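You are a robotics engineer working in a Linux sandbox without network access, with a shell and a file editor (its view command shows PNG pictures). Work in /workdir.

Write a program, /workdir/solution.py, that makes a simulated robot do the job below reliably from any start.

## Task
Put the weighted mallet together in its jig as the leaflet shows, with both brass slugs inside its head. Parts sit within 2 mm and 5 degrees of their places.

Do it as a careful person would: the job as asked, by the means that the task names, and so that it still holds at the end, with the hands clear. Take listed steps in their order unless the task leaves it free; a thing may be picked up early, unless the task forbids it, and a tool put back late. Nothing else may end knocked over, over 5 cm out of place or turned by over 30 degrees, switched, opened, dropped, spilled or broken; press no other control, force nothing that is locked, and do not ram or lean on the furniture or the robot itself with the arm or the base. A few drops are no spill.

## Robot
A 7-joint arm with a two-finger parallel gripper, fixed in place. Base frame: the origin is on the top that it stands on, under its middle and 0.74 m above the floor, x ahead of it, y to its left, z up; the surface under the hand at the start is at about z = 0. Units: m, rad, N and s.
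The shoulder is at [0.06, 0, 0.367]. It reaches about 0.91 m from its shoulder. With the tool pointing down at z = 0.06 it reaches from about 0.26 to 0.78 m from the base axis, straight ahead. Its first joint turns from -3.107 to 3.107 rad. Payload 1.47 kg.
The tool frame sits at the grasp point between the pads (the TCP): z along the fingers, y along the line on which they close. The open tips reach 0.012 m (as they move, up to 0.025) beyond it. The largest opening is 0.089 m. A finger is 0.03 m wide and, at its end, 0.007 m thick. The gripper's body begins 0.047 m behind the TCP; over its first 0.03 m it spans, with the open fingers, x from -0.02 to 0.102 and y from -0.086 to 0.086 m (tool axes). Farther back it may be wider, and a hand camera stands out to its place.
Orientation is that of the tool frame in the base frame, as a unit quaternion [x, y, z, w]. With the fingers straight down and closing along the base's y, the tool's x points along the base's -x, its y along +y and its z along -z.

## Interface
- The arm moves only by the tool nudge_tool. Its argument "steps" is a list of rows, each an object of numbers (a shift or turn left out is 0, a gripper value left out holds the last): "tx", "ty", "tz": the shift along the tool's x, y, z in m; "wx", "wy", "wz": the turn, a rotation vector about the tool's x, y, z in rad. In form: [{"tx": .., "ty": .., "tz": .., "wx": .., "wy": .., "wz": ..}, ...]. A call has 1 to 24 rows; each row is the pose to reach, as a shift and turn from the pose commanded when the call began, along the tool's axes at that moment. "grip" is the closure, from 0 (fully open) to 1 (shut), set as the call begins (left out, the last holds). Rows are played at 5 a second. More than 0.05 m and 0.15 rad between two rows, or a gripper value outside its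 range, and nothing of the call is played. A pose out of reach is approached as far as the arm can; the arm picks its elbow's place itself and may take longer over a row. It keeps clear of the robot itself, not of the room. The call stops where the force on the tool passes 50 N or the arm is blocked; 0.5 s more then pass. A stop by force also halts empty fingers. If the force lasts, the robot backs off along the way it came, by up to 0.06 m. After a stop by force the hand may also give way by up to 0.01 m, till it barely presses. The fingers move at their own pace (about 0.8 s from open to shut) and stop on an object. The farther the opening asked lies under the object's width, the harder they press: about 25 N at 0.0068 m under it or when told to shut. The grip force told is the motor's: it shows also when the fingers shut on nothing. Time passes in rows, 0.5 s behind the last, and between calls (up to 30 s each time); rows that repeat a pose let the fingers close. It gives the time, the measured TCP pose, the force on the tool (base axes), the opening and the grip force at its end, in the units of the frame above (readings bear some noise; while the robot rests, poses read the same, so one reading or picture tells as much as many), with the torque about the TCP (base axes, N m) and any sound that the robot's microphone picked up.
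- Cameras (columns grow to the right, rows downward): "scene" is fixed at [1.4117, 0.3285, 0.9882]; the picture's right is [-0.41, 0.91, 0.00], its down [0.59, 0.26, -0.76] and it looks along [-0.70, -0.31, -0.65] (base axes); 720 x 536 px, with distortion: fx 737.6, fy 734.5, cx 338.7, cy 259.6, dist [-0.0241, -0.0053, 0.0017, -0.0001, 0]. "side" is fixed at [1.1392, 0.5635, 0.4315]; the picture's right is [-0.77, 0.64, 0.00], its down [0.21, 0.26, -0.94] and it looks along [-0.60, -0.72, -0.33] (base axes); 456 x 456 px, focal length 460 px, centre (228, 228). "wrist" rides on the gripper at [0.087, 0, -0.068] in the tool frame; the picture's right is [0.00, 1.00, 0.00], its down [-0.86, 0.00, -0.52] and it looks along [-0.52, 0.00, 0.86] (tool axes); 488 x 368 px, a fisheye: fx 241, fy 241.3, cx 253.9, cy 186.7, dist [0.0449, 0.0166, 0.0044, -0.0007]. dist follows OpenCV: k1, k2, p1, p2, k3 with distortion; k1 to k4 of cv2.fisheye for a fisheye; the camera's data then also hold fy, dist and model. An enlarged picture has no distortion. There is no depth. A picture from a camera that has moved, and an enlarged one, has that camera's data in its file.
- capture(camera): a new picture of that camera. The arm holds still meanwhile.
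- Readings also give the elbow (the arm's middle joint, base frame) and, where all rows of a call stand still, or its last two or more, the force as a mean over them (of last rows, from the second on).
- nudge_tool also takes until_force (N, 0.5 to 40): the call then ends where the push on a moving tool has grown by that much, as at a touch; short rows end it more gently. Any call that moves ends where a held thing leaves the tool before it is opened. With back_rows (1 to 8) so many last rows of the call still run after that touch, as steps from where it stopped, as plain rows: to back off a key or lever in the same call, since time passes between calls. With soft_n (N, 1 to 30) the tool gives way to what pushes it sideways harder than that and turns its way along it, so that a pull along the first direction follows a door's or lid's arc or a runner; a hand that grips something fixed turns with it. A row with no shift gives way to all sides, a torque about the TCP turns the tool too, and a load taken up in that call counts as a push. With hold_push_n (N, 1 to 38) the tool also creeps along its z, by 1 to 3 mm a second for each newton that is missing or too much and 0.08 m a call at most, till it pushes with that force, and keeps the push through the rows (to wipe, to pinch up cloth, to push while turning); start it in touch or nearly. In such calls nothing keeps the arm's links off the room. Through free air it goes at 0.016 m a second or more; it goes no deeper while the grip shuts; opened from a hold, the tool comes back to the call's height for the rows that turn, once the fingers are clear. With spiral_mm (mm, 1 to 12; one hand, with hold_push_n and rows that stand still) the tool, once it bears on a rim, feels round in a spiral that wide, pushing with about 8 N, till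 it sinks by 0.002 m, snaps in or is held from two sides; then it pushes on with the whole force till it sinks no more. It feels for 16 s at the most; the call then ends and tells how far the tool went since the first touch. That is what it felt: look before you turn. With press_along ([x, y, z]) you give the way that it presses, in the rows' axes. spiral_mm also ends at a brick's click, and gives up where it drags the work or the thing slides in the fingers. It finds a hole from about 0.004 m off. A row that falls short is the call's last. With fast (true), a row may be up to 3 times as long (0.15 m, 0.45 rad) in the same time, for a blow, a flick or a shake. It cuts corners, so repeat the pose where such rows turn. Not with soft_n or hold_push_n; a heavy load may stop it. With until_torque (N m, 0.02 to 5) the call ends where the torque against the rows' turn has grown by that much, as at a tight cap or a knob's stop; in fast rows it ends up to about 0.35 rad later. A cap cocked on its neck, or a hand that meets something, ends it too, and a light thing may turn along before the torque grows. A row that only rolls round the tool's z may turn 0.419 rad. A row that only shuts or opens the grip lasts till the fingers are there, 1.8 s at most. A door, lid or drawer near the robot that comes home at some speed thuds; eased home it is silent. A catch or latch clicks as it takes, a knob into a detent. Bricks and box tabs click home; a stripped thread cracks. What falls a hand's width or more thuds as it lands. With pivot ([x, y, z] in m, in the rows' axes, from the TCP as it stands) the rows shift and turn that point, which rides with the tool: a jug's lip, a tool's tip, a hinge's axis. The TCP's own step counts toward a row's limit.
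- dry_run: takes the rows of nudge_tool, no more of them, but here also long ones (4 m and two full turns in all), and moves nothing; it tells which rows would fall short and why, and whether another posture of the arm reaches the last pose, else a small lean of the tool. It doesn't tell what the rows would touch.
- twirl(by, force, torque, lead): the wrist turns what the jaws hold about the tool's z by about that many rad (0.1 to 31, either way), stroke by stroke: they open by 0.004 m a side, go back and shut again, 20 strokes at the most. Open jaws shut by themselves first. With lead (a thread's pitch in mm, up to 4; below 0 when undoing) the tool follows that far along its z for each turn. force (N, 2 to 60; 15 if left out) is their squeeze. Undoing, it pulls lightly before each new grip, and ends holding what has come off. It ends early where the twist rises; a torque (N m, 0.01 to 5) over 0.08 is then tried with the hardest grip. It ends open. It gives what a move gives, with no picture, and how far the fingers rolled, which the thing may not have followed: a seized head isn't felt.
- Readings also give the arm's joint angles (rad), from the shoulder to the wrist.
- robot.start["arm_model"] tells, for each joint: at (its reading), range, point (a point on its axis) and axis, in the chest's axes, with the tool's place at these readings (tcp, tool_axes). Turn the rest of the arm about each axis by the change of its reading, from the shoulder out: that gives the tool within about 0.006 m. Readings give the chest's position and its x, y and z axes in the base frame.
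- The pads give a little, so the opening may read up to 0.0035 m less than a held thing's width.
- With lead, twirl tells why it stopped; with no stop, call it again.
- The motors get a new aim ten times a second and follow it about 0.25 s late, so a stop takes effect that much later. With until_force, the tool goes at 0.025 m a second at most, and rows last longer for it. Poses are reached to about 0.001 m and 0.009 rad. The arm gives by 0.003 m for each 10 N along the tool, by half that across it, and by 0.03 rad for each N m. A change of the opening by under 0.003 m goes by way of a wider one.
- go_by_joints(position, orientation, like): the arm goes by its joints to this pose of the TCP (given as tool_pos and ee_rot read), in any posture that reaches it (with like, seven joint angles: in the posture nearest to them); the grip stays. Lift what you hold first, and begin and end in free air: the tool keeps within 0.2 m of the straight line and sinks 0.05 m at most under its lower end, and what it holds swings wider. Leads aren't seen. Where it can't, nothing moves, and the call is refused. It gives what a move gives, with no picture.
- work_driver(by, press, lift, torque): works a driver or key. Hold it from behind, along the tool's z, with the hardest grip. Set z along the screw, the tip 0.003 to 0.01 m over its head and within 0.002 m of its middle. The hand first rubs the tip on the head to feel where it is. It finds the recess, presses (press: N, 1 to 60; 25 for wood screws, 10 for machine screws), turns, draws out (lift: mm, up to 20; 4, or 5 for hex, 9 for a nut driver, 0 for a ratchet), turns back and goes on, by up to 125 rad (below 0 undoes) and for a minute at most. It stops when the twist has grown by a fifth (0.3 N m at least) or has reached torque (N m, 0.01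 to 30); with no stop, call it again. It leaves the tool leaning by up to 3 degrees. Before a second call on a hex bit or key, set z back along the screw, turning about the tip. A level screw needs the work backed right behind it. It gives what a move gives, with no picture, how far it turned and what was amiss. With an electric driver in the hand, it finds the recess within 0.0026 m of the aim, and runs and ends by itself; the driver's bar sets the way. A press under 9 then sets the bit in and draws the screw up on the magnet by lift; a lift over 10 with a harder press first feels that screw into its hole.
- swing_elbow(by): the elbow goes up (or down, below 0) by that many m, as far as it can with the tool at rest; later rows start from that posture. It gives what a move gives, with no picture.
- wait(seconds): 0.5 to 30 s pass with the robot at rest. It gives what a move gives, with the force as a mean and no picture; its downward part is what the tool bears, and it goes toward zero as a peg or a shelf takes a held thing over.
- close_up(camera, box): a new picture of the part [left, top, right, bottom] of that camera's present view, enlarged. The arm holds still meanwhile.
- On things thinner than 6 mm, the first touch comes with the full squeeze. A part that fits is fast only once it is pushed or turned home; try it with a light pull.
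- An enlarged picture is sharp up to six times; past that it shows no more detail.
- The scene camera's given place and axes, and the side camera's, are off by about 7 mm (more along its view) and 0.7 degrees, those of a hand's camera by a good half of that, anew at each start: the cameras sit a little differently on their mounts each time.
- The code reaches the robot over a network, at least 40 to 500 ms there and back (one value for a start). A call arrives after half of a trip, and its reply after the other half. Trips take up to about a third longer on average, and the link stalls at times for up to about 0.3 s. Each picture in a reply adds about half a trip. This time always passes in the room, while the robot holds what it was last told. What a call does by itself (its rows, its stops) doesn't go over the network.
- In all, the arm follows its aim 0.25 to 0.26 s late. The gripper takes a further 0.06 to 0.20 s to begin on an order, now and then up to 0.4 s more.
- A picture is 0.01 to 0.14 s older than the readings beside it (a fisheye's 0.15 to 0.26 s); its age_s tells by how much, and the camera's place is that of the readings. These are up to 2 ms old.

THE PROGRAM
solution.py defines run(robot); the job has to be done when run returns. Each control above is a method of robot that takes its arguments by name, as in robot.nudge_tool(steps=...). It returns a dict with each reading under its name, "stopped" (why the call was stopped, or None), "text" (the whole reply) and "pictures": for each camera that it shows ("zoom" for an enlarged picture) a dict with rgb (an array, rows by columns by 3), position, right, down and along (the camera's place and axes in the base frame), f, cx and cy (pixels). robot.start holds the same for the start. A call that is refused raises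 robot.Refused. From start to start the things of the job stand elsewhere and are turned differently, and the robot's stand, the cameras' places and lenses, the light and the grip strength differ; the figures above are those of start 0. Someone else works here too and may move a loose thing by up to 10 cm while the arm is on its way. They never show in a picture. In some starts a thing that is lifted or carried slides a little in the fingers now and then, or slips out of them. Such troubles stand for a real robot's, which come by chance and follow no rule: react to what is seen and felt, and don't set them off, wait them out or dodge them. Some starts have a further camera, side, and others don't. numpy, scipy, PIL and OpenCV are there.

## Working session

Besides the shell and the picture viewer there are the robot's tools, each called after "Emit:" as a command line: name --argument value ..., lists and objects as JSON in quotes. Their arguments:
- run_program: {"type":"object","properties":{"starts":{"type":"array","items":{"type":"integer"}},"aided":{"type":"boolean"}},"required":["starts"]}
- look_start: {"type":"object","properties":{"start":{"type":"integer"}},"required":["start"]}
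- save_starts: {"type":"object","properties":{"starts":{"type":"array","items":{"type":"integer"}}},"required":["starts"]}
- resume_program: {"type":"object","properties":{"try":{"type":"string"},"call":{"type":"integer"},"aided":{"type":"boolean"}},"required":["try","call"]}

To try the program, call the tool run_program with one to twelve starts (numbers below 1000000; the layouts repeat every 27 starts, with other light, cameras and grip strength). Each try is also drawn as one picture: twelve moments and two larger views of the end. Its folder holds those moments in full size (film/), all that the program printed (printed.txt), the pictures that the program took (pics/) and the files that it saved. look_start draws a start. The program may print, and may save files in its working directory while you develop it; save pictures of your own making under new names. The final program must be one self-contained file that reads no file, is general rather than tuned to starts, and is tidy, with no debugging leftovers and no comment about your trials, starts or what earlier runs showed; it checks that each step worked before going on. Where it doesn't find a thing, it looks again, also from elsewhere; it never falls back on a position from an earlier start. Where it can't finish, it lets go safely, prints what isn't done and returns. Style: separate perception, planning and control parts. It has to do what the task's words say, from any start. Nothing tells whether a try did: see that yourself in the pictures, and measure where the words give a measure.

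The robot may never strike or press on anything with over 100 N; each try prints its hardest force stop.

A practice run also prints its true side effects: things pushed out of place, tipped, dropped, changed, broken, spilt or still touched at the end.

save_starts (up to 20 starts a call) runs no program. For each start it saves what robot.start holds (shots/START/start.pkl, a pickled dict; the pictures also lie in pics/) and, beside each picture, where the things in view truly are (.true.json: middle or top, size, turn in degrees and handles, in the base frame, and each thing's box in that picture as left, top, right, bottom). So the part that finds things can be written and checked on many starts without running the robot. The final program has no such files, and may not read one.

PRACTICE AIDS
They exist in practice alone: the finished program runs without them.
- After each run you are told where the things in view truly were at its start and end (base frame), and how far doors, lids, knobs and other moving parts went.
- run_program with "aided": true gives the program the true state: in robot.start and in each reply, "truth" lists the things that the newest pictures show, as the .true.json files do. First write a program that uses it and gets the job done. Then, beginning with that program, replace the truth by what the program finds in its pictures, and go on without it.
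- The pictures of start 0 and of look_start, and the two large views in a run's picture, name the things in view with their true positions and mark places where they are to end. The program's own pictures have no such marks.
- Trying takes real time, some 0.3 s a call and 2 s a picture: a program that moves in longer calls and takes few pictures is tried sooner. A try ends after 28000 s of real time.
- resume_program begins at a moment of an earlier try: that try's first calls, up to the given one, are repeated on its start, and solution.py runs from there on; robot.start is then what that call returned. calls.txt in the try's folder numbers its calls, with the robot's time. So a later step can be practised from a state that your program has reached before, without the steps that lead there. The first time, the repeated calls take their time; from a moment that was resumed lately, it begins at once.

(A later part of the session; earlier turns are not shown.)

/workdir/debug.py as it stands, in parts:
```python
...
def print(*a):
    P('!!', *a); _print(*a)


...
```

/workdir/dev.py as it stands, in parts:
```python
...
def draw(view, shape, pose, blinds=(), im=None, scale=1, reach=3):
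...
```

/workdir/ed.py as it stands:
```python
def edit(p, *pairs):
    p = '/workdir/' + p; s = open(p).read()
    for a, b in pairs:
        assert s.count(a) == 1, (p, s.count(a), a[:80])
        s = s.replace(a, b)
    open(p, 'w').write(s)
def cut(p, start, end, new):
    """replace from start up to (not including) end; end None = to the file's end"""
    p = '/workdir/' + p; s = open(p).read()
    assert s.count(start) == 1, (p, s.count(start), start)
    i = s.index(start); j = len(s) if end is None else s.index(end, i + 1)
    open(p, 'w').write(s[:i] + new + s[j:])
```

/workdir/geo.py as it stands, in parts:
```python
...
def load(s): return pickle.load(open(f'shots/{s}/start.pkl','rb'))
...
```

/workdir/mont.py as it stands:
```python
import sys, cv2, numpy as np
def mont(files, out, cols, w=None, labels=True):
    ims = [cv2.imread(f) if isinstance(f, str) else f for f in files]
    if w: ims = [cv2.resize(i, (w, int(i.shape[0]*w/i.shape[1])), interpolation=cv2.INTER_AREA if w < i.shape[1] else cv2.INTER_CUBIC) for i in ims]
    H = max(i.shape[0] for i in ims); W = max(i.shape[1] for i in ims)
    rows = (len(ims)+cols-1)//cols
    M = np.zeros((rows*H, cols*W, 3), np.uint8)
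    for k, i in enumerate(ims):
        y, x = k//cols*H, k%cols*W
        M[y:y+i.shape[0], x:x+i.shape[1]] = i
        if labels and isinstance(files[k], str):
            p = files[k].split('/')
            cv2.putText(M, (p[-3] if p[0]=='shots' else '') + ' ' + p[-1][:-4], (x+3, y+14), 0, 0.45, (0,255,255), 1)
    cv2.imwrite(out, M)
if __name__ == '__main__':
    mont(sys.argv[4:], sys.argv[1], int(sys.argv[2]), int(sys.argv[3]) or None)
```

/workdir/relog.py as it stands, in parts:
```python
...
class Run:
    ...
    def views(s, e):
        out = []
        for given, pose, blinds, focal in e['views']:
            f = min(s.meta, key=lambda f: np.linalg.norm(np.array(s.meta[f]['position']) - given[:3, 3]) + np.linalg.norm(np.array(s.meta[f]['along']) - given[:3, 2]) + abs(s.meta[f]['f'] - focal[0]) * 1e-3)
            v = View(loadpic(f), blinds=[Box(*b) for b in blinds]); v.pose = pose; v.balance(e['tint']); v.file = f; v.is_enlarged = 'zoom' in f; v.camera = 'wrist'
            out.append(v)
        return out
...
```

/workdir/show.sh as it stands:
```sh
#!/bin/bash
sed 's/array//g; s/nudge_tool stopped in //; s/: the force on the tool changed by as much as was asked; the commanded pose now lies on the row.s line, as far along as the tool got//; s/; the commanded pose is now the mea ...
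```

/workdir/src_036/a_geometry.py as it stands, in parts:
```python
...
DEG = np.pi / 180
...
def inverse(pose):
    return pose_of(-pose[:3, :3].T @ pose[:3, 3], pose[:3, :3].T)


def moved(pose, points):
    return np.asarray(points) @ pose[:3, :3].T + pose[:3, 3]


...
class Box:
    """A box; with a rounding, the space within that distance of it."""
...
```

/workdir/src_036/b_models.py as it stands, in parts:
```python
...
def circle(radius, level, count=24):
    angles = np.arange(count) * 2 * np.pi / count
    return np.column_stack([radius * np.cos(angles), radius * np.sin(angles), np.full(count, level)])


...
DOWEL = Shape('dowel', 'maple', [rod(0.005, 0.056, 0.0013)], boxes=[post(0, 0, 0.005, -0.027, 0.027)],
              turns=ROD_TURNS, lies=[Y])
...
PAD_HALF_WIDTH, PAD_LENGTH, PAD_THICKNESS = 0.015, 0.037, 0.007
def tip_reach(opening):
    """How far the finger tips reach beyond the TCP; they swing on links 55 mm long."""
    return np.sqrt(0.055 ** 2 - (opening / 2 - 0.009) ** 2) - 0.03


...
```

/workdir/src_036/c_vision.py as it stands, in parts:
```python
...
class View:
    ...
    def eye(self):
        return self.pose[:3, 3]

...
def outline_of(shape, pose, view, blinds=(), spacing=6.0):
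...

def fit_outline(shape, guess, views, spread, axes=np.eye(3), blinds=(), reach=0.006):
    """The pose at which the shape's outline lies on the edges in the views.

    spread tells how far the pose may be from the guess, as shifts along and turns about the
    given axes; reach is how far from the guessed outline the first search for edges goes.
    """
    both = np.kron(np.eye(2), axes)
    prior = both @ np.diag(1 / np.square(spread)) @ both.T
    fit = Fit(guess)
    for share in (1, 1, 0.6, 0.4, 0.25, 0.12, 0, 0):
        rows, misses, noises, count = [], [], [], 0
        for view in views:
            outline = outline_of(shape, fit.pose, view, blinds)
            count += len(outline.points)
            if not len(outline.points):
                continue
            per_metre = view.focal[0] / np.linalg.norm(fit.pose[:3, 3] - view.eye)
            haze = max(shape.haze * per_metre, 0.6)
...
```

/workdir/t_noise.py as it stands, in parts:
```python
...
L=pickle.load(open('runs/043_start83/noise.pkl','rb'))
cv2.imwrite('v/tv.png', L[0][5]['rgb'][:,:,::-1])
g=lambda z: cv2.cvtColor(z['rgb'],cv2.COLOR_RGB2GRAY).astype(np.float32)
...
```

Emit:
run_program --starts '[83,61,62,94,55,66]' --aided true

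```text
start 83: the program ran to its end; ended at 475 s after 390 calls; force stops 0; side effects: none; picture: runs/045_start83/film.png
truly, at the start (base frame, m): mallet cheek middle [0.733, -0.176, 0.008], turned -33.0 degrees; mallet cheek middle [0.778, -0.356, 0.008], turned 18.0 degrees; mallet core middle [0.737, -0.456, 0.012], turned 151.0 degrees; brass slug middle [0.585, 0.015, 0.012], turned 79.0 degrees; mallet core middle [0.633, -0.333, 0.012], turned 61.0 degrees; brass slug middle [0.233, 0.272, 0.012], turned 13.0 degrees; maple dowel middle [0.448, 0.11, 0.033], turned 141.0 degrees; maple dowel middle [0.415, 0.136, 0.033], turned 141.0 degrees; maple dowel middle [0.383, 0.162, 0.033], turned 141.0 degrees; maple dowel middle [0.35, 0.189, 0.033], turned 141.0 degrees; mallet handle middle [0.591, -0.466, 0.012], turned 124.0 degrees; dowel rack middle [0.399, 0.149, 0.011], turned 141.0 degrees; mallet leaflet middle [0.247, -0.355, 0.133], turned 135.0 degrees
truly, at the end (base frame, m): mallet cheek middle [0.527, -0.208, 0.02], turned -45.0 degrees; mallet cheek middle [0.778, -0.356, 0.008], turned 18.0 degrees; mallet core middle [0.737, -0.456, 0.012], turned 151.0 degrees; brass slug middle [0.585, 0.015, 0.012], turned 79.0 degrees; mallet core middle [0.633, -0.333, 0.012], turned 61.0 degrees; brass slug middle [0.233, 0.272, 0.012], turned 13.0 degrees; maple dowel middle [0.567, -0.194, 0.04], turned 103.0 degrees; maple dowel middle [0.541, -0.168, 0.04], turned 114.0 degrees; maple dowel middle [0.513, -0.249, 0.04], turned 12.0 degrees; maple dowel middle [0.487, -0.223, 0.04], turned 75.0 degrees; mallet handle middle [0.591, -0.466, 0.012], turned 124.0 degrees; mallet leaflet middle [0.247, -0.355, 0.133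], turned 135.0 degrees
rear right dowel: the dowel is not home
front left dowel: the arm fell short of its aim
front left dowel: the arm fell short of its aim
front left dowel: the arm fell short of its aim
The mallet is put together.

start 61: the program ran to its end; ended at 233 s after 192 calls; force stops 0; side effects: none; picture: runs/045_start61/film.png
truly, at the start (base frame, m): mallet cheek middle [0.636, -0.329, 0.008], turned 35.0 degrees; mallet cheek middle [0.557, -0.444, 0.008], turned -178.0 degrees; mallet core middle [0.635, -0.532, 0.012], turned 124.0 degrees; brass slug middle [0.149, -0.118, 0.012], turned -174.0 degrees; mallet core middle [0.375, -0.596, 0.012], turned -120.0 degrees; brass slug middle [0.237, -0.37, 0.012], turned -48.0 degrees; maple dowel middle [0.287, 0.07, 0.033], turned 117.0 degrees; maple dowel middle [0.267, 0.107, 0.033], turned 117.0 degrees; maple dowel middle [0.248, 0.144, 0.033], turned 117.0 degrees; maple dowel middle [0.229, 0.182, 0.033], turned 117.0 degrees; mallet handle middle [0.465, -0.53, 0.012], turned 132.0 degrees; mallet leaflet middle [0.086, -0.414, 0.133], turned 138.0 degrees
truly, at the end (base frame, m): mallet cheek middle [0.636, -0.329, 0.008], turned 35.0 degrees; mallet cheek middle [0.386, -0.279, 0.02], turned 135.0 degrees; mallet core middle [0.635, -0.532, 0.012], turned 124.0 degrees; brass slug middle [0.149, -0.118, 0.012], turned -174.0 degrees; mallet core middle [0.375, -0.596, 0.012], turned -120.0 degrees; brass slug middle [0.237, -0.37, 0.012], turned -48.0 degrees; maple dowel middle [0.426, -0.264, 0.04], turned 179.0 degrees; maple dowel middle [0.4, -0.238, 0.04], turned 91.0 degrees; maple dowel middle [0.372, -0.319, 0.04], turned 138.0 degrees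; maple dowel middle [0.346, -0.293, 0.04], turned 92.0 degrees; mallet handle middle [0.465, -0.53, 0.012], turned 132.0 degrees
The mallet is put together.

start 62: the program ran to its end; ended at 268 s after 221 calls; force stops 0; side effects: none; picture: runs/045_start62/film.png
truly, at the start (base frame, m): mallet cheek middle [0.412, 0.393, 0.008], turned 32.0 degrees; mallet cheek middle [0.577, 0.385, 0.008], turned -126.0 degrees; mallet core middle [0.652, 0.477, 0.012], turned -6.0 degrees; brass slug middle [0.26, 0.143, 0.012], turned -34.0 degrees; mallet core middle [0.779, 0.366, 0.012], turned -165.0 degrees; brass slug middle [0.147, 0.082, 0.012], turned -167.0 degrees; maple dowel middle [0.297, -0.127, 0.033], turned -144.0 degrees; maple dowel middle [0.263, -0.151, 0.033], turned -144.0 degrees; maple dowel middle [0.229, -0.176, 0.033], turned -144.0 degrees; maple dowel middle [0.195, -0.2, 0.033], turned -144.0 degrees; mallet handle middle [0.685, 0.133, 0.012], turned 38.0 degrees
truly, at the end (base frame, m): mallet cheek middle [0.412, 0.393, 0.008], turned 32.0 degrees; mallet cheek middle [0.491, 0.172, 0.02], turned -135.0 degrees; mallet core middle [0.652, 0.477, 0.012], turned -6.0 degrees; brass slug middle [0.26, 0.143, 0.012], turned -34.0 degrees; mallet core middle [0.779, 0.366, 0.012], turned -165.0 degrees; brass slug middle [0.147, 0.082, 0.012], turned -167.0 degrees; maple dowel middle [0.477, 0.213, 0.04], turned 147.0 degrees; maple dowel middle [0.451, 0.187, 0.04], turned 5.0 degrees; maple dowel middle [0.532, 0.158, 0.04], turned 168.0 degrees; maple dowel middle [0.506, 0.132, 0.04], turned 166.0 degrees; mallet handle middle [0.685, 0.133, 0.012], turned 38.0 degrees; mallet leaflet middle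 [0.694, -0.11, 0.133], turned -133.0 degrees; dowel rack middle [0.246, -0.163, 0.011], turned -144.0 degrees
rear right dowel: the dowel has left the fingers
rear right dowel: the arm was stopped (the held thing left the tool; the commanded pose is now the measured one)
The mallet is put together.

start 94: the program ran to its end; ended at 254 s after 192 calls; force stops 0; side effects: none; picture: runs/045_start94/film.png
truly, at the start (base frame, m): mallet cheek middle [0.442, 0.164, 0.008], turned -121.0 degrees; mallet cheek middle [0.5, 0.379, 0.008], turned 6.0 degrees; mallet core middle [0.293, 0.355, 0.012], turned -69.0 degrees; brass slug middle [0.349, -0.177, 0.012], turned -18.0 degrees; mallet core middle [0.709, 0.202, 0.012], turned 85.0 degrees; maple dowel middle [0.098, -0.233, 0.033], turned -153.0 degrees; maple dowel middle [0.061, -0.252, 0.033], turned -153.0 degrees; maple dowel middle [0.023, -0.271, 0.033], turned -153.0 degrees; maple dowel middle [-0.014, -0.29, 0.033], turned -153.0 degrees; mallet handle middle [0.628, 0.031, 0.012], turned 174.0 degrees; mallet leaflet middle [0.457, -0.28, 0.133], turned -141.0 degrees
truly, at the end (base frame, m): mallet cheek middle [0.35, 0.032, 0.02], turned -135.0 degrees; mallet cheek middle [0.5, 0.379, 0.008], turned 6.0 degrees; mallet core middle [0.293, 0.355, 0.012], turned -69.0 degrees; brass slug middle [0.349, -0.177, 0.012], turned -18.0 degrees; mallet core middle [0.709, 0.202, 0.012], turned 85.0 degrees; brass slug middle [-0.139, -0.185, 0.012], turned 129.0 degrees; maple dowel middle [0.336, 0.072, 0.04], turned -60.0 degrees; maple dowel middle [0.31, 0.046, 0.04], turned -90.0 degrees; maple dowel middle [0.39, 0.018, 0.04], turned -91.0 degrees; maple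 dowel middle [0.364, -0.008, 0.04], turned -44.0 degrees; mallet handle middle [0.628, 0.031, 0.012], turned 174.0 degrees; mallet leaflet middle [0.457, -0.28, 0.133], turned -141.0 degrees
The mallet is put together.

start 55: the program ran to its end; ended at 599 s after 394 calls; force stops 0; side effects: none; picture: runs/045_start55/film.png
truly, at the start (base frame, m): mallet cheek middle [0.476, 0.446, 0.008], turned 75.0 degrees; mallet cheek middle [0.775, 0.293, 0.008], turned -50.0 degrees; mallet core middle [0.627, 0.398, 0.012], turned 37.0 degrees; brass slug middle [0.316, 0.093, 0.012], turned 91.0 degrees; mallet core middle [0.627, 0.311, 0.012], turned 155.0 degrees; brass slug middle [0.135, 0.336, 0.012], turned 18.0 degrees; maple dowel middle [0.316, 0.424, 0.033], turned -159.0 degrees; maple dowel middle [0.277, 0.408, 0.033], turned -159.0 degrees; maple dowel middle [0.238, 0.393, 0.033], turned -159.0 degrees; maple dowel middle [0.199, 0.378, 0.033], turned -159.0 degrees; mallet handle middle [0.754, 0.14, 0.012], turned -171.0 degrees; dowel rack middle [0.257, 0.401, 0.011], turned -159.0 degrees
truly, at the end (base frame, m): mallet cheek middle [0.52, 0.225, 0.02], turned 0.0 degrees; mallet cheek middle [0.775, 0.293, 0.008], turned -50.0 degrees; mallet core middle [0.627, 0.398, 0.012], turned 37.0 degrees; brass slug middle [0.316, 0.093, 0.012], turned 91.0 degrees; mallet core middle [0.627, 0.311, 0.012], turned 155.0 degrees; brass slug middle [0.135, 0.336, 0.012], turned 18.0 degrees; maple dowel middle [0.538, 0.264, 0.04], turned -161.0 degrees; maple dowel middle [0.501, 0.264, 0.04], turned 138.0 degrees; maple dowel middle [0.538, 0.187, 0.04], turned 166.0 degrees; maple dowel middle [0.501, 0.187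, 0.04], turned 11.0 degrees; mallet handle middle [0.754, 0.14, 0.012], turned -171.0 degrees; mallet leaflet middle [0.423, -0.039, 0.133], turned 178.0 degrees
front right dowel: the arm fell short of its aim
front right dowel: the arm fell short of its aim
front right dowel: the dowel is not home
rear left dowel: the dowel has left the fingers
rear left dowel: the arm was stopped (the held thing left the tool; the commanded pose is now the measured one)
rear left dowel: the dowel has left the fingers
The mallet is put together.

start 66: the program ran to its end; ended at 263 s after 176 calls; force stops 0; side effects: none; picture: runs/045_start66/film.png
truly, at the start (base frame, m): mallet cheek middle [0.148, 0.315, 0.008], turned -49.0 degrees; mallet cheek middle [0.032, 0.49, 0.008], turned -18.0 degrees; mallet core middle [0.156, 0.5, 0.012], turned 163.0 degrees; brass slug middle [-0.028, -0.174, 0.012], turned -162.0 degrees; mallet core middle [0.245, 0.521, 0.012], turned 63.0 degrees; brass slug middle [0.164, -0.161, 0.012], turned -62.0 degrees; maple dowel middle [0.289, -0.199, 0.033], turned -101.0 degrees; maple dowel middle [0.281, -0.24, 0.033], turned -101.0 degrees; maple dowel middle [0.273, -0.282, 0.033], turned -101.0 degrees; maple dowel middle [0.265, -0.323, 0.033], turned -101.0 degrees; mallet handle middle [0.343, 0.554, 0.012], turned 91.0 degrees; mallet leaflet middle [0.541, 0.074, 0.133], turned -82.0 degrees
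truly, at the end (base frame, m): mallet cheek middle [0.225, 0.17, 0.02], turned -90.0 degrees; mallet cheek middle [0.032, 0.49, 0.008], turned -18.0 degrees; mallet core middle [0.156, 0.5, 0.012], turned 163.0 degrees; brass slug middle [-0.028, -0.174, 0.012], turned -162.0 degrees; mallet core middle [0.245, 0.521, 0.012], turned 63.0 degrees; brass slug middle [0.164, -0.161, 0.012], turned -62.0 degrees; maple dowel middle [0.186, 0.188, 0.04], turned 0.0 degrees; maple dowel middle [0.187, 0.151, 0.04], turned -45.0 degrees; maple dowel middle [0.263, 0.188, 0.04], turned -45.0 degrees; maple dowel middle [0.264, 0.152, 0.04], turned -72.0 degrees; mallet handle middle [0.343, 0.554, 0.012], turned 91.0 degrees; mallet leaflet middle [0.541, 0.074, 0.133], turned -82.0 degrees
The mallet is put together.
```

```bash
cd /workdir; for s in 83 55; do ./show.sh 045_start$s 110 | grep -E "rod|FORCED|stop|!!|release|take" | grep -v "rod z [89][0-9]\|rod z 1" | sed -n 1,75p; done
```

```text
51 65s take cheek True tilt 0 w 56.0 cost 0.9 
66 78s stop row 1 F -1.0 -1.7 3.4
67 79s stop row 2 F 0.3 -0.6 1.8
68 80s release at 0. 0.1 20. F 0. 1. 0.3
83 98s take dowel True tilt 0 w 9.8 cost 0.3 
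88 103s rod z 61.3 e 0.2 0.1 -0.3 tilt 0.1 true 0
91 107s rod z 39.5 e 0.1 0.3 0.5 tilt 0.4 true 3
91 107s release at -19. -38.8 39.5 F 0.3 -0.4 0.2
105 126s take dowel True tilt 0 w 10.1 cost 0.5 
110 132s rod z 61.7 e -0. -0. 0.3 tilt 0.2 true 0
112 136s stop row 10 F 0.6 -0.1 -0.2
113 136s rod z 53.8 e 1.6 -0.3 0.2 tilt 0.5 true 6
116 138s rod z 62.0 e 1.6 -0.6 1. tilt 0.1 true 6
118 142s stop row 12 F 0.3 0.4 0.1
119 142s rod z 53.3 e 3. -0.2 1.7 tilt 0.5 true 13
122 144s rod z 62.6 e 2.2 -0.1 1.4 tilt 0.0 true 14
124 149s stop row 12 F -0.5 -0.2 0.7
125 149s rod z 52.5 e 4.3 -0.2 2.5 tilt 0.6 true 23
128 151s rod z 61.5 e 4.1 0. 2.5 tilt 0.4 true 24
130 155s stop row 13 F 0.2 0.7 -0.3
131 155s rod z 49.0 e 5.4 0.5 4.1 tilt 0.9 true 36
131 155s release at 12.2 -43.5 49. F 0.2 0.7 -0.3
168 188s !! rear right dowel: the dowel is not home
180 207s take dowel True tilt 25 w 9.9 cost 1.4 
186 217s rod z 61.4 e 1.2 -0.5 -0.6 tilt 0.1 true 180
186 217s FORCED 0.6 2.1 -0. 
188 220s stop row 9 F 0.3 0.3 0.5
189 220s rod z 55.8 e 0.4 -0.3 1.6 tilt 0.9 true 180
192 222s rod z 62.1 e 0.5 -0.2 1.1 tilt 0.3 true 179
195 227s rod z 39.7 e -0.2 0. 0.3 tilt 0.2 true 179
195 227s release at 17.8 -38.9 39.7 F -0.7 -0.7 2.9
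210 247s take dowel True tilt 0 w 10.1 cost 0.6 
216 254s rod z 60.4 e -0.4 -0.4 -0.4 tilt 0.1 true 0
216 254s FORCED 1.6 -0.9 -0. 
218 258s stop row 11 F 0.9 -0.1 -0.1
219 258s rod z 54.2 e 1.8 0.2 0.8 tilt 0.3 true 8
222 260s rod z 62.6 e 2. 0.1 0.4 tilt 0.3 true 9
224 264s stop row 11 F 0.1 0.5 0.1
225 264s rod z 53.4 e 2.9 0.1 1.6 tilt 0.5 true 17
228 266s rod z 62.2 e 3.5 -0. 1.8 tilt 0.1 true 17
230 270s stop row 12 F -1.0 0.2 1.2
231 270s rod z 52.4 e 4.6 -0.6 2.6 tilt 0.3 true 25
234 272s rod z 62.0 e 4.9 -0.1 3. tilt 0.2 true 26
236 277s !! front left dowel: the arm fell short of its aim
237 279s !! front left dowel: the arm fell short of its aim
243 284s rod z 62.2 e 6.7 0.3 3.8 tilt 0.1 true 39
246 288s rod z 44.2 e 6.7 0.5 4.8 tilt 0.6 true 48
246 288s release at -22.6 37.5 44.2 F 0.7 -0.7 7.4
248 292s !! front left dowel: the arm fell short of its aim
311 375s take dowel True tilt 35 w 56.0 cost 0.9 
318 384s stop row 6 F -0.2 0.1 1.3
318 384s release at 26.6 -157.4 5.6 F -0.2 0.1 1.3
332 404s take dowel True tilt 30 w 9.8 cost 0.3 
338 413s rod z 61.5 e 0.6 -0.4 0.1 tilt 0.1 true 1
338 413s FORCED -0. 1.6 0. 
340 417s stop row 9 F 0.6 -0.2 1.5
341 417s rod z 55.5 e -0.4 0.5 0.2 tilt 0.4 true 2
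344 419s rod z 62.6 e -0.4 0.4 0.1 tilt 0.5 true 2
346 422s stop row 9 F -0.5 0.0 -0.4
347 422s rod z 52.9 e -0.6 0.6 1.1 tilt 0.1 true 1
350 424s rod z 61.5 e -0.2 0.2 0.5 tilt 0.4 true 0
352 428s stop row 9 F -0.1 -1.1 -0.1
353 428s rod z 53.5 e -0.5 0.4 0.1 tilt 0.2 true 2
356 430s rod z 61.6 e -0.2 0.1 0.4 tilt 0.3 true 2
359 434s rod z 39.3 e -0.7 -0.2 0.2 tilt 0.3 true 2
359 434s release at -19.5 39.7 39.3 F 1.2 1.7 -0.5
374 455s take dowel True tilt 0 w 10.0 cost 0.7 
380 462s rod z 61.2 e 0.1 0.3 -0.2 tilt 0.1 true 0
383 467s rod z 40.1 e -0.4 0.2 -0.1 tilt 0.5 true 1
383 467s release at 17.7 38.2 40.1 F -0.1 1.3 3.6
390 475s !! The mallet is put together.
56 87s take cheek True tilt 0 w 56.2 cost 0.2 
70 103s stop row 2 F 0.9 -0.1 0.8
71 104s release at 0.4 0.1 20.2 F -1.2 0.5 0.2
86 128s take dowel True tilt 0 w 9.9 cost 0.2 
91 133s rod z 61.6 e 0.3 -0.7 0.4 tilt 0.0 true 0
91 133s FORCED 2.2 1.3 0. 
93 138s stop row 10 F -0.2 0.2 -0.2
94 138s rod z 55.6 e 1.4 -0.1 0.4 tilt 0.5 true 5
97 141s rod z 63.1 e 1.1 0.1 -0.1 tilt 0.0 true 6
99 146s stop row 11 F 0.3 -0.6 1.4
100 146s rod z 53.2 e 3.1 0.4 1.8 tilt 0.6 true 17
103 149s rod z 61.8 e 2.8 -0. 1.2 tilt 0.3 true 18
105 154s stop row 12 F -0.2 0.3 -0.4
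106 154s rod z 52.1 e 5.1 -0.2 3. tilt 0.8 true 28
109 158s rod z 62.7 e 4.6 -0. 2.3 tilt 0.1 true 29
111 163s !! front right dowel: the arm fell short of its aim
112 165s !! front right dowel: the arm fell short of its aim
118 171s rod z 61.6 e 6.7 0.2 4.4 tilt 0.1 true 40
118 171s FORCED -2.6 -1.5 -0. 
121 177s rod z 44.4 e 7.4 -0.3 5.7 tilt 0.4 true 47
121 177s release at -18.2 -39.4 44.4 F 1.7 -0.1 9.2
162 229s !! front right dowel: the dowel is not home
173 250s take dowel True tilt 20 w 9.7 cost 0.4 
179 259s rod z 61.3 e 0.4 -0.8 -2.9 tilt 0.4 true 3
182 264s rod z 41.0 e 0.5 0.4 -1.6 tilt 0.3 true 1
182 264s release at -17. -39.3 41. F 0.1 0.1 4.6
197 291s take dowel True tilt 0 w 9.8 cost 0.2 
202 299s rod z 60.7 e 0.3 0.1 0.3 tilt 0.3 true 0
202 299s FORCED -2.4 -1.4 0. 
205 304s rod z 39.9 e -0. 0.4 0.1 tilt 0.3 true 2
205 304s release at 19.9 -37. 39.9 F 2.4 0. 3. 
219 327s take dowel True tilt 0 w 10.0 cost 0.2 
224 333s rod z 62.5 e -0.5 0.3 0.5 tilt 0.1 true 0
224 333s FORCED -2.1 -0.6 -0. 
227 338s rod z 40.2 e -0.2 0.2 -0.2 tilt 0.4 true 1
227 338s release at -16.9 38.8 40.2 F 3.8 -0.1 0.6
242 362s take dowel True tilt 0 w 10.2 cost 0.3 
243 365s stop go_by_joints the held thing left the tool F 0.4 0.7 0.3
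243 365s !! rear left dowel: the dowel has left the fingers
244 366s stop go_by_joints the held thing left the tool F -0.2 0.3 -0.4
244 366s !! rear left dowel: the arm was stopped the held thing left the tool
301 459s take dowel True tilt 20 w 10.0 cost 1.0 
307 468s rod z 62.6 e -2.8 0.4 -6.5 tilt 0.2 true 167
307 468s FORCED 1.9 0. 0. 
309 473s stop row 9 F 0.4 -1.2 0.7
310 473s rod z 55.5 e -2.2 -1.3 -4.7 tilt 0.3 true 167
313 476s rod z 61.9 e -3.4 -0.6 -6. tilt 0.6 true 168
315 480s stop row 9 F 1.0 0.1 1.3
316 480s rod z 55.2 e -2.6 -1.2 -5. tilt 0.8 true 168
319 484s rod z 62.4 e -2.5 -1.8 -5.1 tilt 0.4 true 169
321 488s stop row 9 F 0.6 0.0 0.6
322 488s rod z 55.2 e -2.2 -2.2 -3.8 tilt 0.7 true 170
325 491s rod z 61.9 e -2.8 -1.4 -4.4 tilt 0.2 true 169
327 496s stop row 11: the held thing left the tool F 0.1 -0.2 0.0
327 496s !! rear left dowel: the dowel has left the fingers
369 560s take dowel True tilt 20 w 9.8 cost 0.8 
376 571s rod z 60.9 e 0.9 -0.1 -0.2 tilt 0.0 true 179
376 571s FORCED 2.4 -0. 0. 
378 575s stop row 9 F 0.2 -0.5 0.5
379 575s rod z 56.6 e -0.6 0.3 2.6 tilt 1.0 true 178
382 578s rod z 61.2 e -1. -0. 2.7 tilt 0.2 true 179
385 584s rod z 40.5 e -1. -0.2 1.8 tilt 0.0 true 177
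385 584s release at 18.5 38.4 40.5 F 2.1 -0.2 1. 
394 598s !! The mallet is put together.
```

```bash
cd /workdir; cat dev.py | head -30; cat > t_rodh.py <<'EOF'
from relog import *
import sys
np.set_printoptions(precision=1, suppress=True, linewidth=200)
cases=[]
for d in sorted(glob.glob('/workdir/runs/045_*')):
    r=Run(os.path.basename(d))
    for e in r.log:
        if e['tag']=='rod':
            e['V']=r.views(e); e['run']=os.path.basename(d)
            t=min((t for t in e['truth'] if t['name'].endswith('dowel')),key=lambda t:np.linalg.norm(t['centre']-e['guess'][:3,3]))
            e['t']=t; cases.append(e)
pickle.dump(cases,open('rodheld.pkl','wb'))
print(len(cases))
ims=[]
for e in cases:
    t=e['t']['tilt']; t=min(t,180-t)
    if len(ims)<12 and (t>4 and t<20 or len(ims)<2): 
        im=cv2.imread(e['V'][0].file); o=outline_of(DOWEL,e['guess'],e['V'][0],[Box(*b) for b in e['world']])
        for p in o.pixels: cv2.circle(im,tuple(np.round(p).astype(int)),1,(0,0,255),-1)
        cv2.putText(im,f"{e['run']} {e['n']} t{t}",(5,20),0,0.7,(0,255,255),2); ims.append(im)
from mont import mont
mont(ims,'v/tv.png',4,400)
EOF
python3 t_rodh.py
```

```text
import glob, json, pickle, sys, time
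SRC = ''.join(open(f).read() + '\n\n' for f in sorted(glob.glob('/workdir/src/*.py')))
exec(compile(SRC, '/workdir/all_src.py', 'exec')); open('/workdir/all_src.py', 'w').write(SRC)
from geo import loadpic, load
from mont import mont
np.set_printoptions(precision=4, suppress=True, linewidth=200)
def draw(view, shape, pose, blinds=(), im=None, scale=1, reach=3):
    if im is None: im = cv2.resize(view.rgb[:,:,::-1].astype(np.uint8), None, fx=scale, fy=scale, interpolation=cv2.INTER_CUBIC)
    o = outline_of(shape, pose, view, blinds)
    if not len(o.points): return im
    off, found = find_edges(view, o, shape.colour, reach)
    for p, d, f in zip(o.pixels, off, found):
        cv2.circle(im, tuple(int(round(c)) for c in ((p+0.5)*scale-0.5)*4), 4, (0,255,0) if f and abs(d) < 1.5 else (0,0,255), -1, cv2.LINE_AA, 2)
    return im
112
```

View /workdir/v/tv.png

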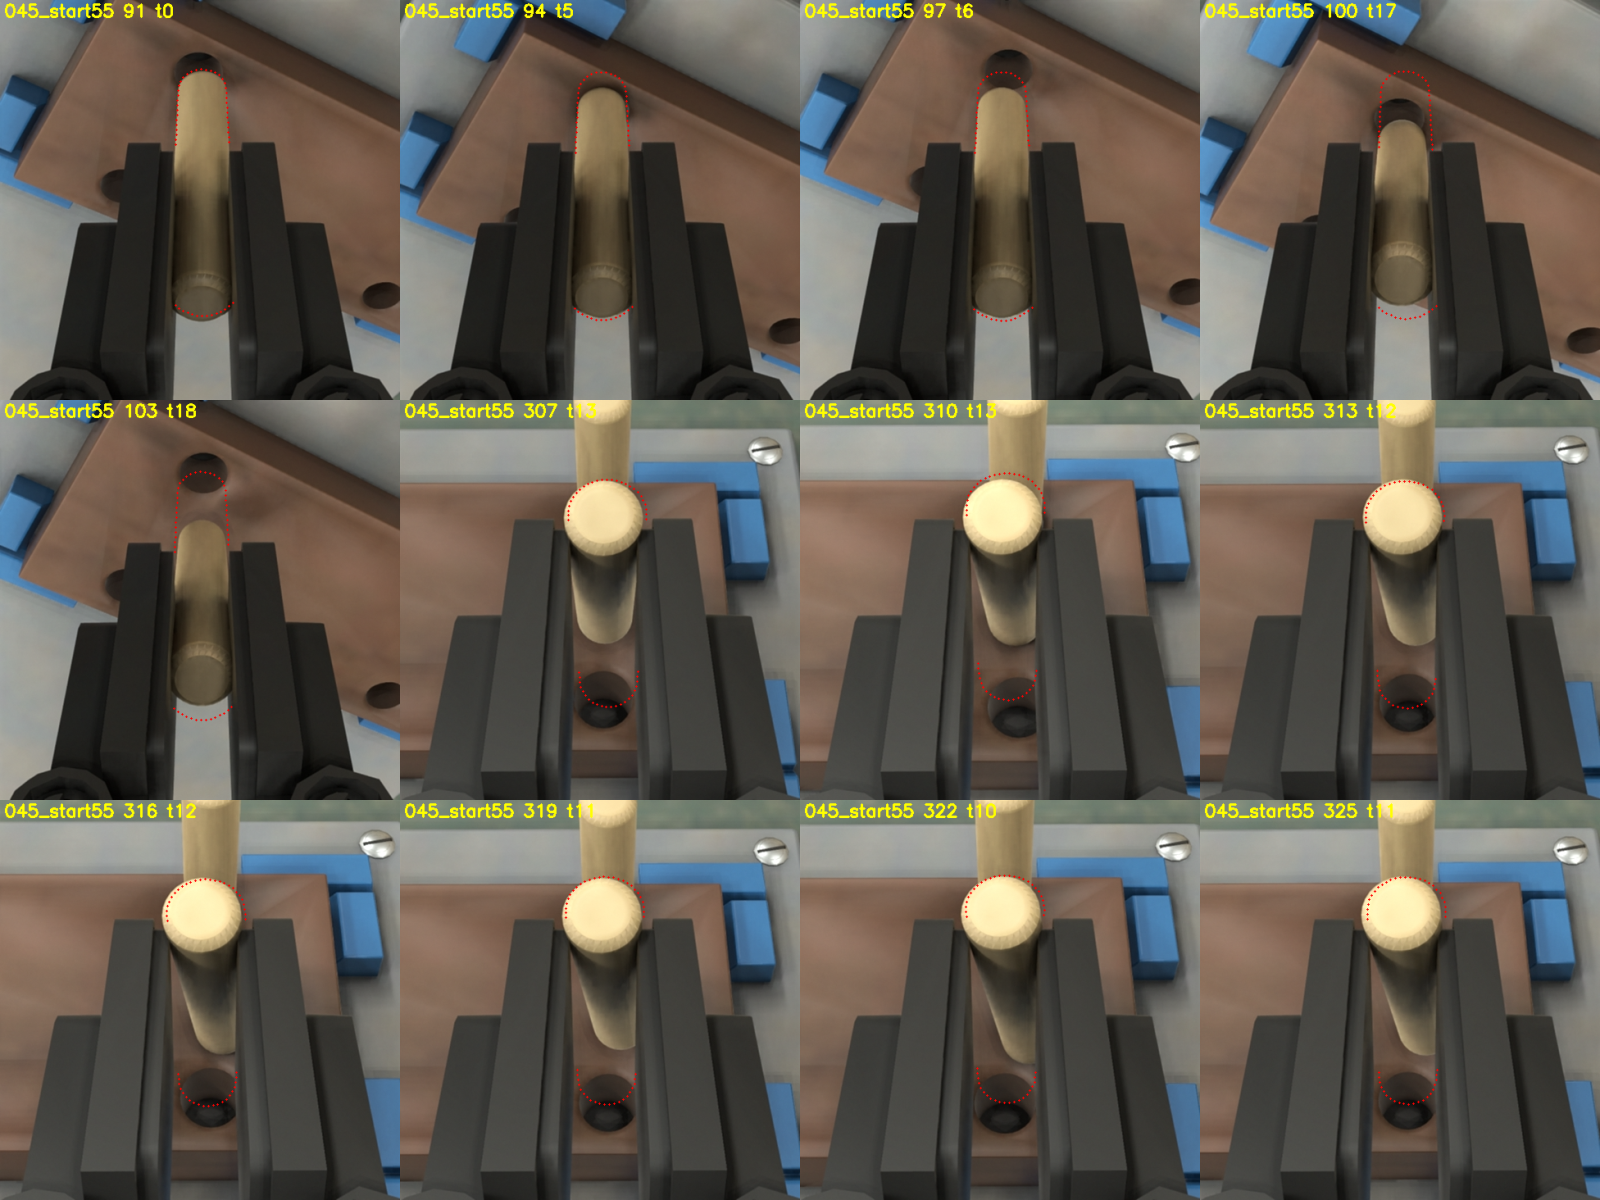

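```bash
cd /workdir; python3 - <<'EOF'
from ed import edit
edit('src/c_vision.py',
("def fit_outline(shape, guess, views, spread, axes=np.eye(3), blinds=(), reach=0.006):","def fit_outline(shape, guess, views, spread, axes=np.eye(3), blinds=(), reach=0.006, hinge=np.zeros(3)):"),
("""    spread tells how far the pose may be from the guess, as shifts along and turns about the
    given axes; reach is how far from the guessed outline the first search for edges goes.
    \"\"\"
    both = np.kron(np.eye(2), axes)
""","""    spread tells how far the pose may be from the guess, as shifts along and turns about the
    given axes, which meet at hinge in the shape's frame; reach is how far from the guessed
    outline the first search for edges goes.
    \"\"\"
    both = np.kron(np.eye(2), axes)
    both[3:, :3] = np.cross(guess[:3, :3] @ hinge, axes.T).T
"""))
EOF
cat > t_rodh2.py <<'EOF'
from relog import *
import sys
np.set_printoptions(precision=1, suppress=True, linewidth=200)
cases=pickle.load(open('rodheld.pkl','rb'))
def fit_rod(guess, tool, views, blinds, opening, sx=0.0005, sz=0.002, st=0.06, reach=0.005):
    along, across = guess[:3,2], tool[:3,1]
    axes=np.column_stack([np.cross(across,along),across,along])
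    line=np.linspace(-.028,.028,57)
    x,_,z=moved(inverse(tool)@guess,np.outer(line,Z)).T
    tip=tip_reach(opening)
    inside=(abs(x)<PAD_HALF_WIDTH)&(z<tip)&(z>tip-PAD_LENGTH)
    h=line[inside].mean() if inside.any() else 0
    return fit_outline(DOWEL,guess,views,np.array([sx,0.0005,sz,0.01,st,1e-4]),axes,blinds,reach,Z*h)
if __name__=='__main__':
  prev=None; E0=[];E1=[]
  for e in cases:
    tool=e['tool']; b=[Box(*b) for b in e['world']]
    key=(e['run'],np.round(inverse(tool)@e['guess'],5).tobytes())
    first=not prev or prev[0]!=key
    g=e['guess'] if first else tool@prev[1]
    f=fit_rod(g,tool,e['V'],b,e['opening'])
    prev=(key,inverse(tool)@f.pose if f.support>0.45 else inverse(tool)@g)
    t=e['t']['tilt']; t=min(t,180-t)
    e0=(e['guess'][:3,3]-e['t']['centre'])@tool[:3,:3]*1e3; e1=(f.pose[:3,3]-e['t']['centre'])@tool[:3,:3]*1e3
    tilt=np.arccos(min(abs(f.pose[2,2]),1))/DEG
    if first and t<2: E0.append(e0);E1.append(e1)
    if len(sys.argv)>1 or abs(tilt-t)>1.5 or f.support<0.7 or abs(e1).max()>1.3: print(e['run'][4:],e['n'],'F' if first else ' ','z%.0f'%(e['guess'][2,3]*1e3),'true',t,'est %.1f'%tilt,'sup %.2f n %d'%(f.support,f.count),e0,e1)
  np.set_printoptions(precision=2)
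  print(len(E0),np.mean(E0,0),np.std(E0,0),np.mean(E1,0),np.std(E1,0))
EOF
python3 t_rodh2.py
```

```text
start55 100 F z53 true 17 est 7.5 sup 0.48 n 79 [3.1 0.4 1.8] [ 5.7 -0.7  4.3]
start55 103 F z62 true 18 est 16.5 sup 0.93 n 43 [ 2.8 -0.   1.2] [-2.  -0.1  1.5]
start55 106 F z52 true 28 est 5.2 sup 0.30 n 66 [ 5.1 -0.2  3. ] [ 6.6 -1.3  8.7]
start55 109 F z63 true 29 est 0.1 sup 0.00 n 52 [ 4.6 -0.   2.3] [ 4.6 -0.   2.3]
start55 118 F z62 true 40 est 0.1 sup 0.00 n 51 [6.7 0.2 4.4] [6.7 0.2 4.4]
start55 121 F z44 true 47 est 0.4 sup 0.00 n 27 [ 7.4 -0.3  5.7] [ 7.4 -0.3  5.7]
start55 179 F z61 true 3 est 3.0 sup 0.98 n 44 [ 0.4 -0.8 -2.9] [-0.8 -0.7 -1.7]
start55 307 F z63 true 13 est 13.0 sup 0.78 n 58 [-2.8  0.4 -6.5] [-0.  -0.1 -2.3]
start55 310 F z56 true 13 est 0.3 sup 0.00 n 24 [-2.2 -1.3 -4.7] [-2.2 -1.3 -4.7]
start55 313 F z62 true 12 est 2.1 sup 0.49 n 55 [-3.4 -0.6 -6. ] [-2.7 -1.  -5.1]
start55 316 F z55 true 12 est 1.4 sup 0.47 n 68 [-2.6 -1.2 -5. ] [-2.5 -1.7 -4.6]
start55 319 F z62 true 11 est 11.4 sup 0.70 n 54 [-2.5 -1.8 -5.1] [-0.1 -0.7 -1.5]
start55 322 F z55 true 10 est 7.6 sup 0.37 n 35 [-2.2 -2.2 -3.8] [-13.9  -2.4   1.6]
start55 325 F z62 true 11 est 3.7 sup 0.22 n 59 [-2.8 -1.4 -4.4] [-10.   -2.   -1.3]
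start55 376 F z61 true 1 est 0.2 sup 0.53 n 64 [ 0.9 -0.1 -0.2] [-2.4 -1.   0.7]
start55 379   z57 true 2 est 0.2 sup 0.55 n 51 [-0.6  0.3  2.6] [-4.6 -0.6  3.3]
start55 382 F z61 true 1 est 0.9 sup 0.62 n 42 [-1.  -0.   2.7] [-4.7 -0.4  3. ]
start55 385 F z40 true 3 est 0.3 sup 0.88 n 26 [-1.  -0.2  1.8] [-5.5 -0.7  2.7]
start61 161 F z42 true 0 est 2.0 sup 0.96 n 25 [-0.7 -0.1 -1.9] [ 0.4 -0.3  0.2]
start61 185 F z40 true 0 est 2.5 sup 0.86 n 29 [-0.2 -0.3 -0.4] [ 0.6 -0.5 -0.4]
start62 163 F z62 true 0 est 0.6 sup 0.66 n 67 [ 0.4 -0.2  0.7] [-1.9  0.1  0.7]
start62 190 F z41 true 3 est 0.6 sup 0.93 n 28 [ 0.1  0.4 -1. ] [ 0.2  0.3 -0.3]
start62 214 F z40 true 3 est 0.4 sup 0.93 n 28 [ 0.5 -0.3 -0.4] [ 0.5 -0.4 -0.2]
start66 91 F z40 true 0 est 1.7 sup 0.67 n 54 [-0.6 -0.1  0. ] [ 0.  -0.7  0.4]
start66 112 F z63 true 0 est 3.6 sup 0.87 n 67 [ 0.3 -0.8  0.1] [ 0.2 -1.   3.1]
start66 115 F z40 true 0 est 1.1 sup 0.81 n 37 [ 0.5  0.2 -0.2] [ 1.7 -0.2  2.4]
start66 145 F z40 true 2 est 0.3 sup 0.92 n 36 [ 0.4  0.3 -0.4] [ 0.4 -0.2 -0.3]
start66 169 F z41 true 3 est 0.7 sup 0.73 n 33 [ 0.4 -0.2 -1.2] [ 0.6 -0.6 -0.3]
start83 119 F z53 true 13 est 12.1 sup 0.98 n 49 [ 3.  -0.2  1.7] [-0.6 -0.5  1.3]
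start83 122 F z63 true 14 est 12.5 sup 1.00 n 59 [ 2.2 -0.1  1.4] [-1.5 -0.6  1.1]
start83 125 F z53 true 23 est 8.7 sup 0.65 n 31 [ 4.3 -0.2  2.5] [ 1.6 -0.1  5.1]
start83 128 F z61 true 24 est 10.4 sup 0.47 n 45 [4.1 0.  2.5] [1.1 0.1 5.3]
start83 131 F z49 true 36 est 0.9 sup 0.00 n 36 [5.4 0.5 4.1] [5.4 0.5 4.1]
start83 225 F z53 true 17 est 15.6 sup 1.00 n 47 [2.9 0.1 1.6] [-1.9 -0.1  1.6]
start83 228 F z62 true 17 est 16.1 sup 0.94 n 48 [ 3.5 -0.   1.8] [-1.4 -0.4  1.9]
start83 231 F z52 true 25 est 4.7 sup 0.32 n 68 [ 4.6 -0.6  2.6] [ 3.1 -0.   6.9]
start83 234 F z62 true 26 est 11.7 sup 0.46 n 48 [ 4.9 -0.1  3. ] [1.3 0.5 5.6]
start83 243   z62 true 39 est 37.9 sup 0.82 n 39 [6.7 0.3 3.8] [-5.7 -0.2  5.1]
start83 246 F z44 true 48 est 0.6 sup 0.00 n 22 [6.7 0.5 4.8] [6.7 0.5 4.8]
start94 116 F z62 true 1 est 2.6 sup 0.88 n 64 [ 0.6 -0.3  0.2] [ 1.  -0.4  2.8]
start94 119 F z56 true 1 est 1.3 sup 0.85 n 53 [ 0.2  0.7 -0.1] [0.7 0.4 2.7]
start94 122 F z61 true 1 est 3.7 sup 0.86 n 71 [ 0.3  0.7 -0.5] [0.3 0.2 2.4]
start94 125 F z54 true 2 est 2.1 sup 0.84 n 50 [ 0.5 -0.3  0.5] [ 0.7 -0.5  3.3]
start94 128 F z62 true 1 est 3.9 sup 0.84 n 62 [ 0.8 -0.1 -0.5] [ 0.5 -0.1  2.2]
start94 131 F z40 true 2 est 0.9 sup 0.81 n 37 [ 0.2 -0.1  0.1] [ 0.9 -0.6  2.9]
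start94 152 F z61 true 1 est 3.6 sup 0.78 n 59 [-0.1  0.7 -0.4] [-0.4  0.3  3.1]
start94 155 F z56 true 1 est 2.2 sup 0.74 n 46 [ 0.2 -0.2  0.2] [ 2.  -0.4  4. ]
start94 158 F z63 true 0 est 3.6 sup 0.74 n 58 [-0.3  0.1  0.3] [-0.5 -0.2  3.9]
start94 161 F z40 true 0 est 1.1 sup 0.71 n 28 [ 0.3 -0.4  0. ] [ 1.5 -0.9  4. ]
start94 185 F z40 true 3 est 1.0 sup 0.96 n 26 [ 0.2 -0.2 -0.1] [ 0.9 -0.2  0.6]
55 [-0.03  0.03 -0.13] [0.53 0.37 0.93] [-0.02 -0.15  0.48] [0.99 0.38 1.38]
```

```bash
cd /workdir; cat > t_rodh3.py <<'EOF'
from t_rodh2 import *
want=[('94',116),('94',152),('66',112),('62',163),('55',376),('55',179),('83',122),('55',319)]
ims=[]
for e in cases:
    if (e['run'][9:],e['n']) in want:
        b=[Box(*b) for b in e['world']]
        f=fit_rod(e['guess'],e['tool'],e['V'],b,e['opening'])
        im=draw(e['V'][0],DOWEL,f.pose,b)
        for p in outline_of(DOWEL,e['guess'],e['V'][0],b).pixels: cv2.circle(im,tuple(np.round(p).astype(int)),1,(255,0,0),-1)
        cv2.putText(im,f"{e['run']} {e['n']}",(5,20),0,0.7,(0,255,255),2); ims.append(im[:,90:400])
mont(ims,'v/tv.png',4,400)
EOF
python3 t_rodh3.py
```

```text
(no output)
```

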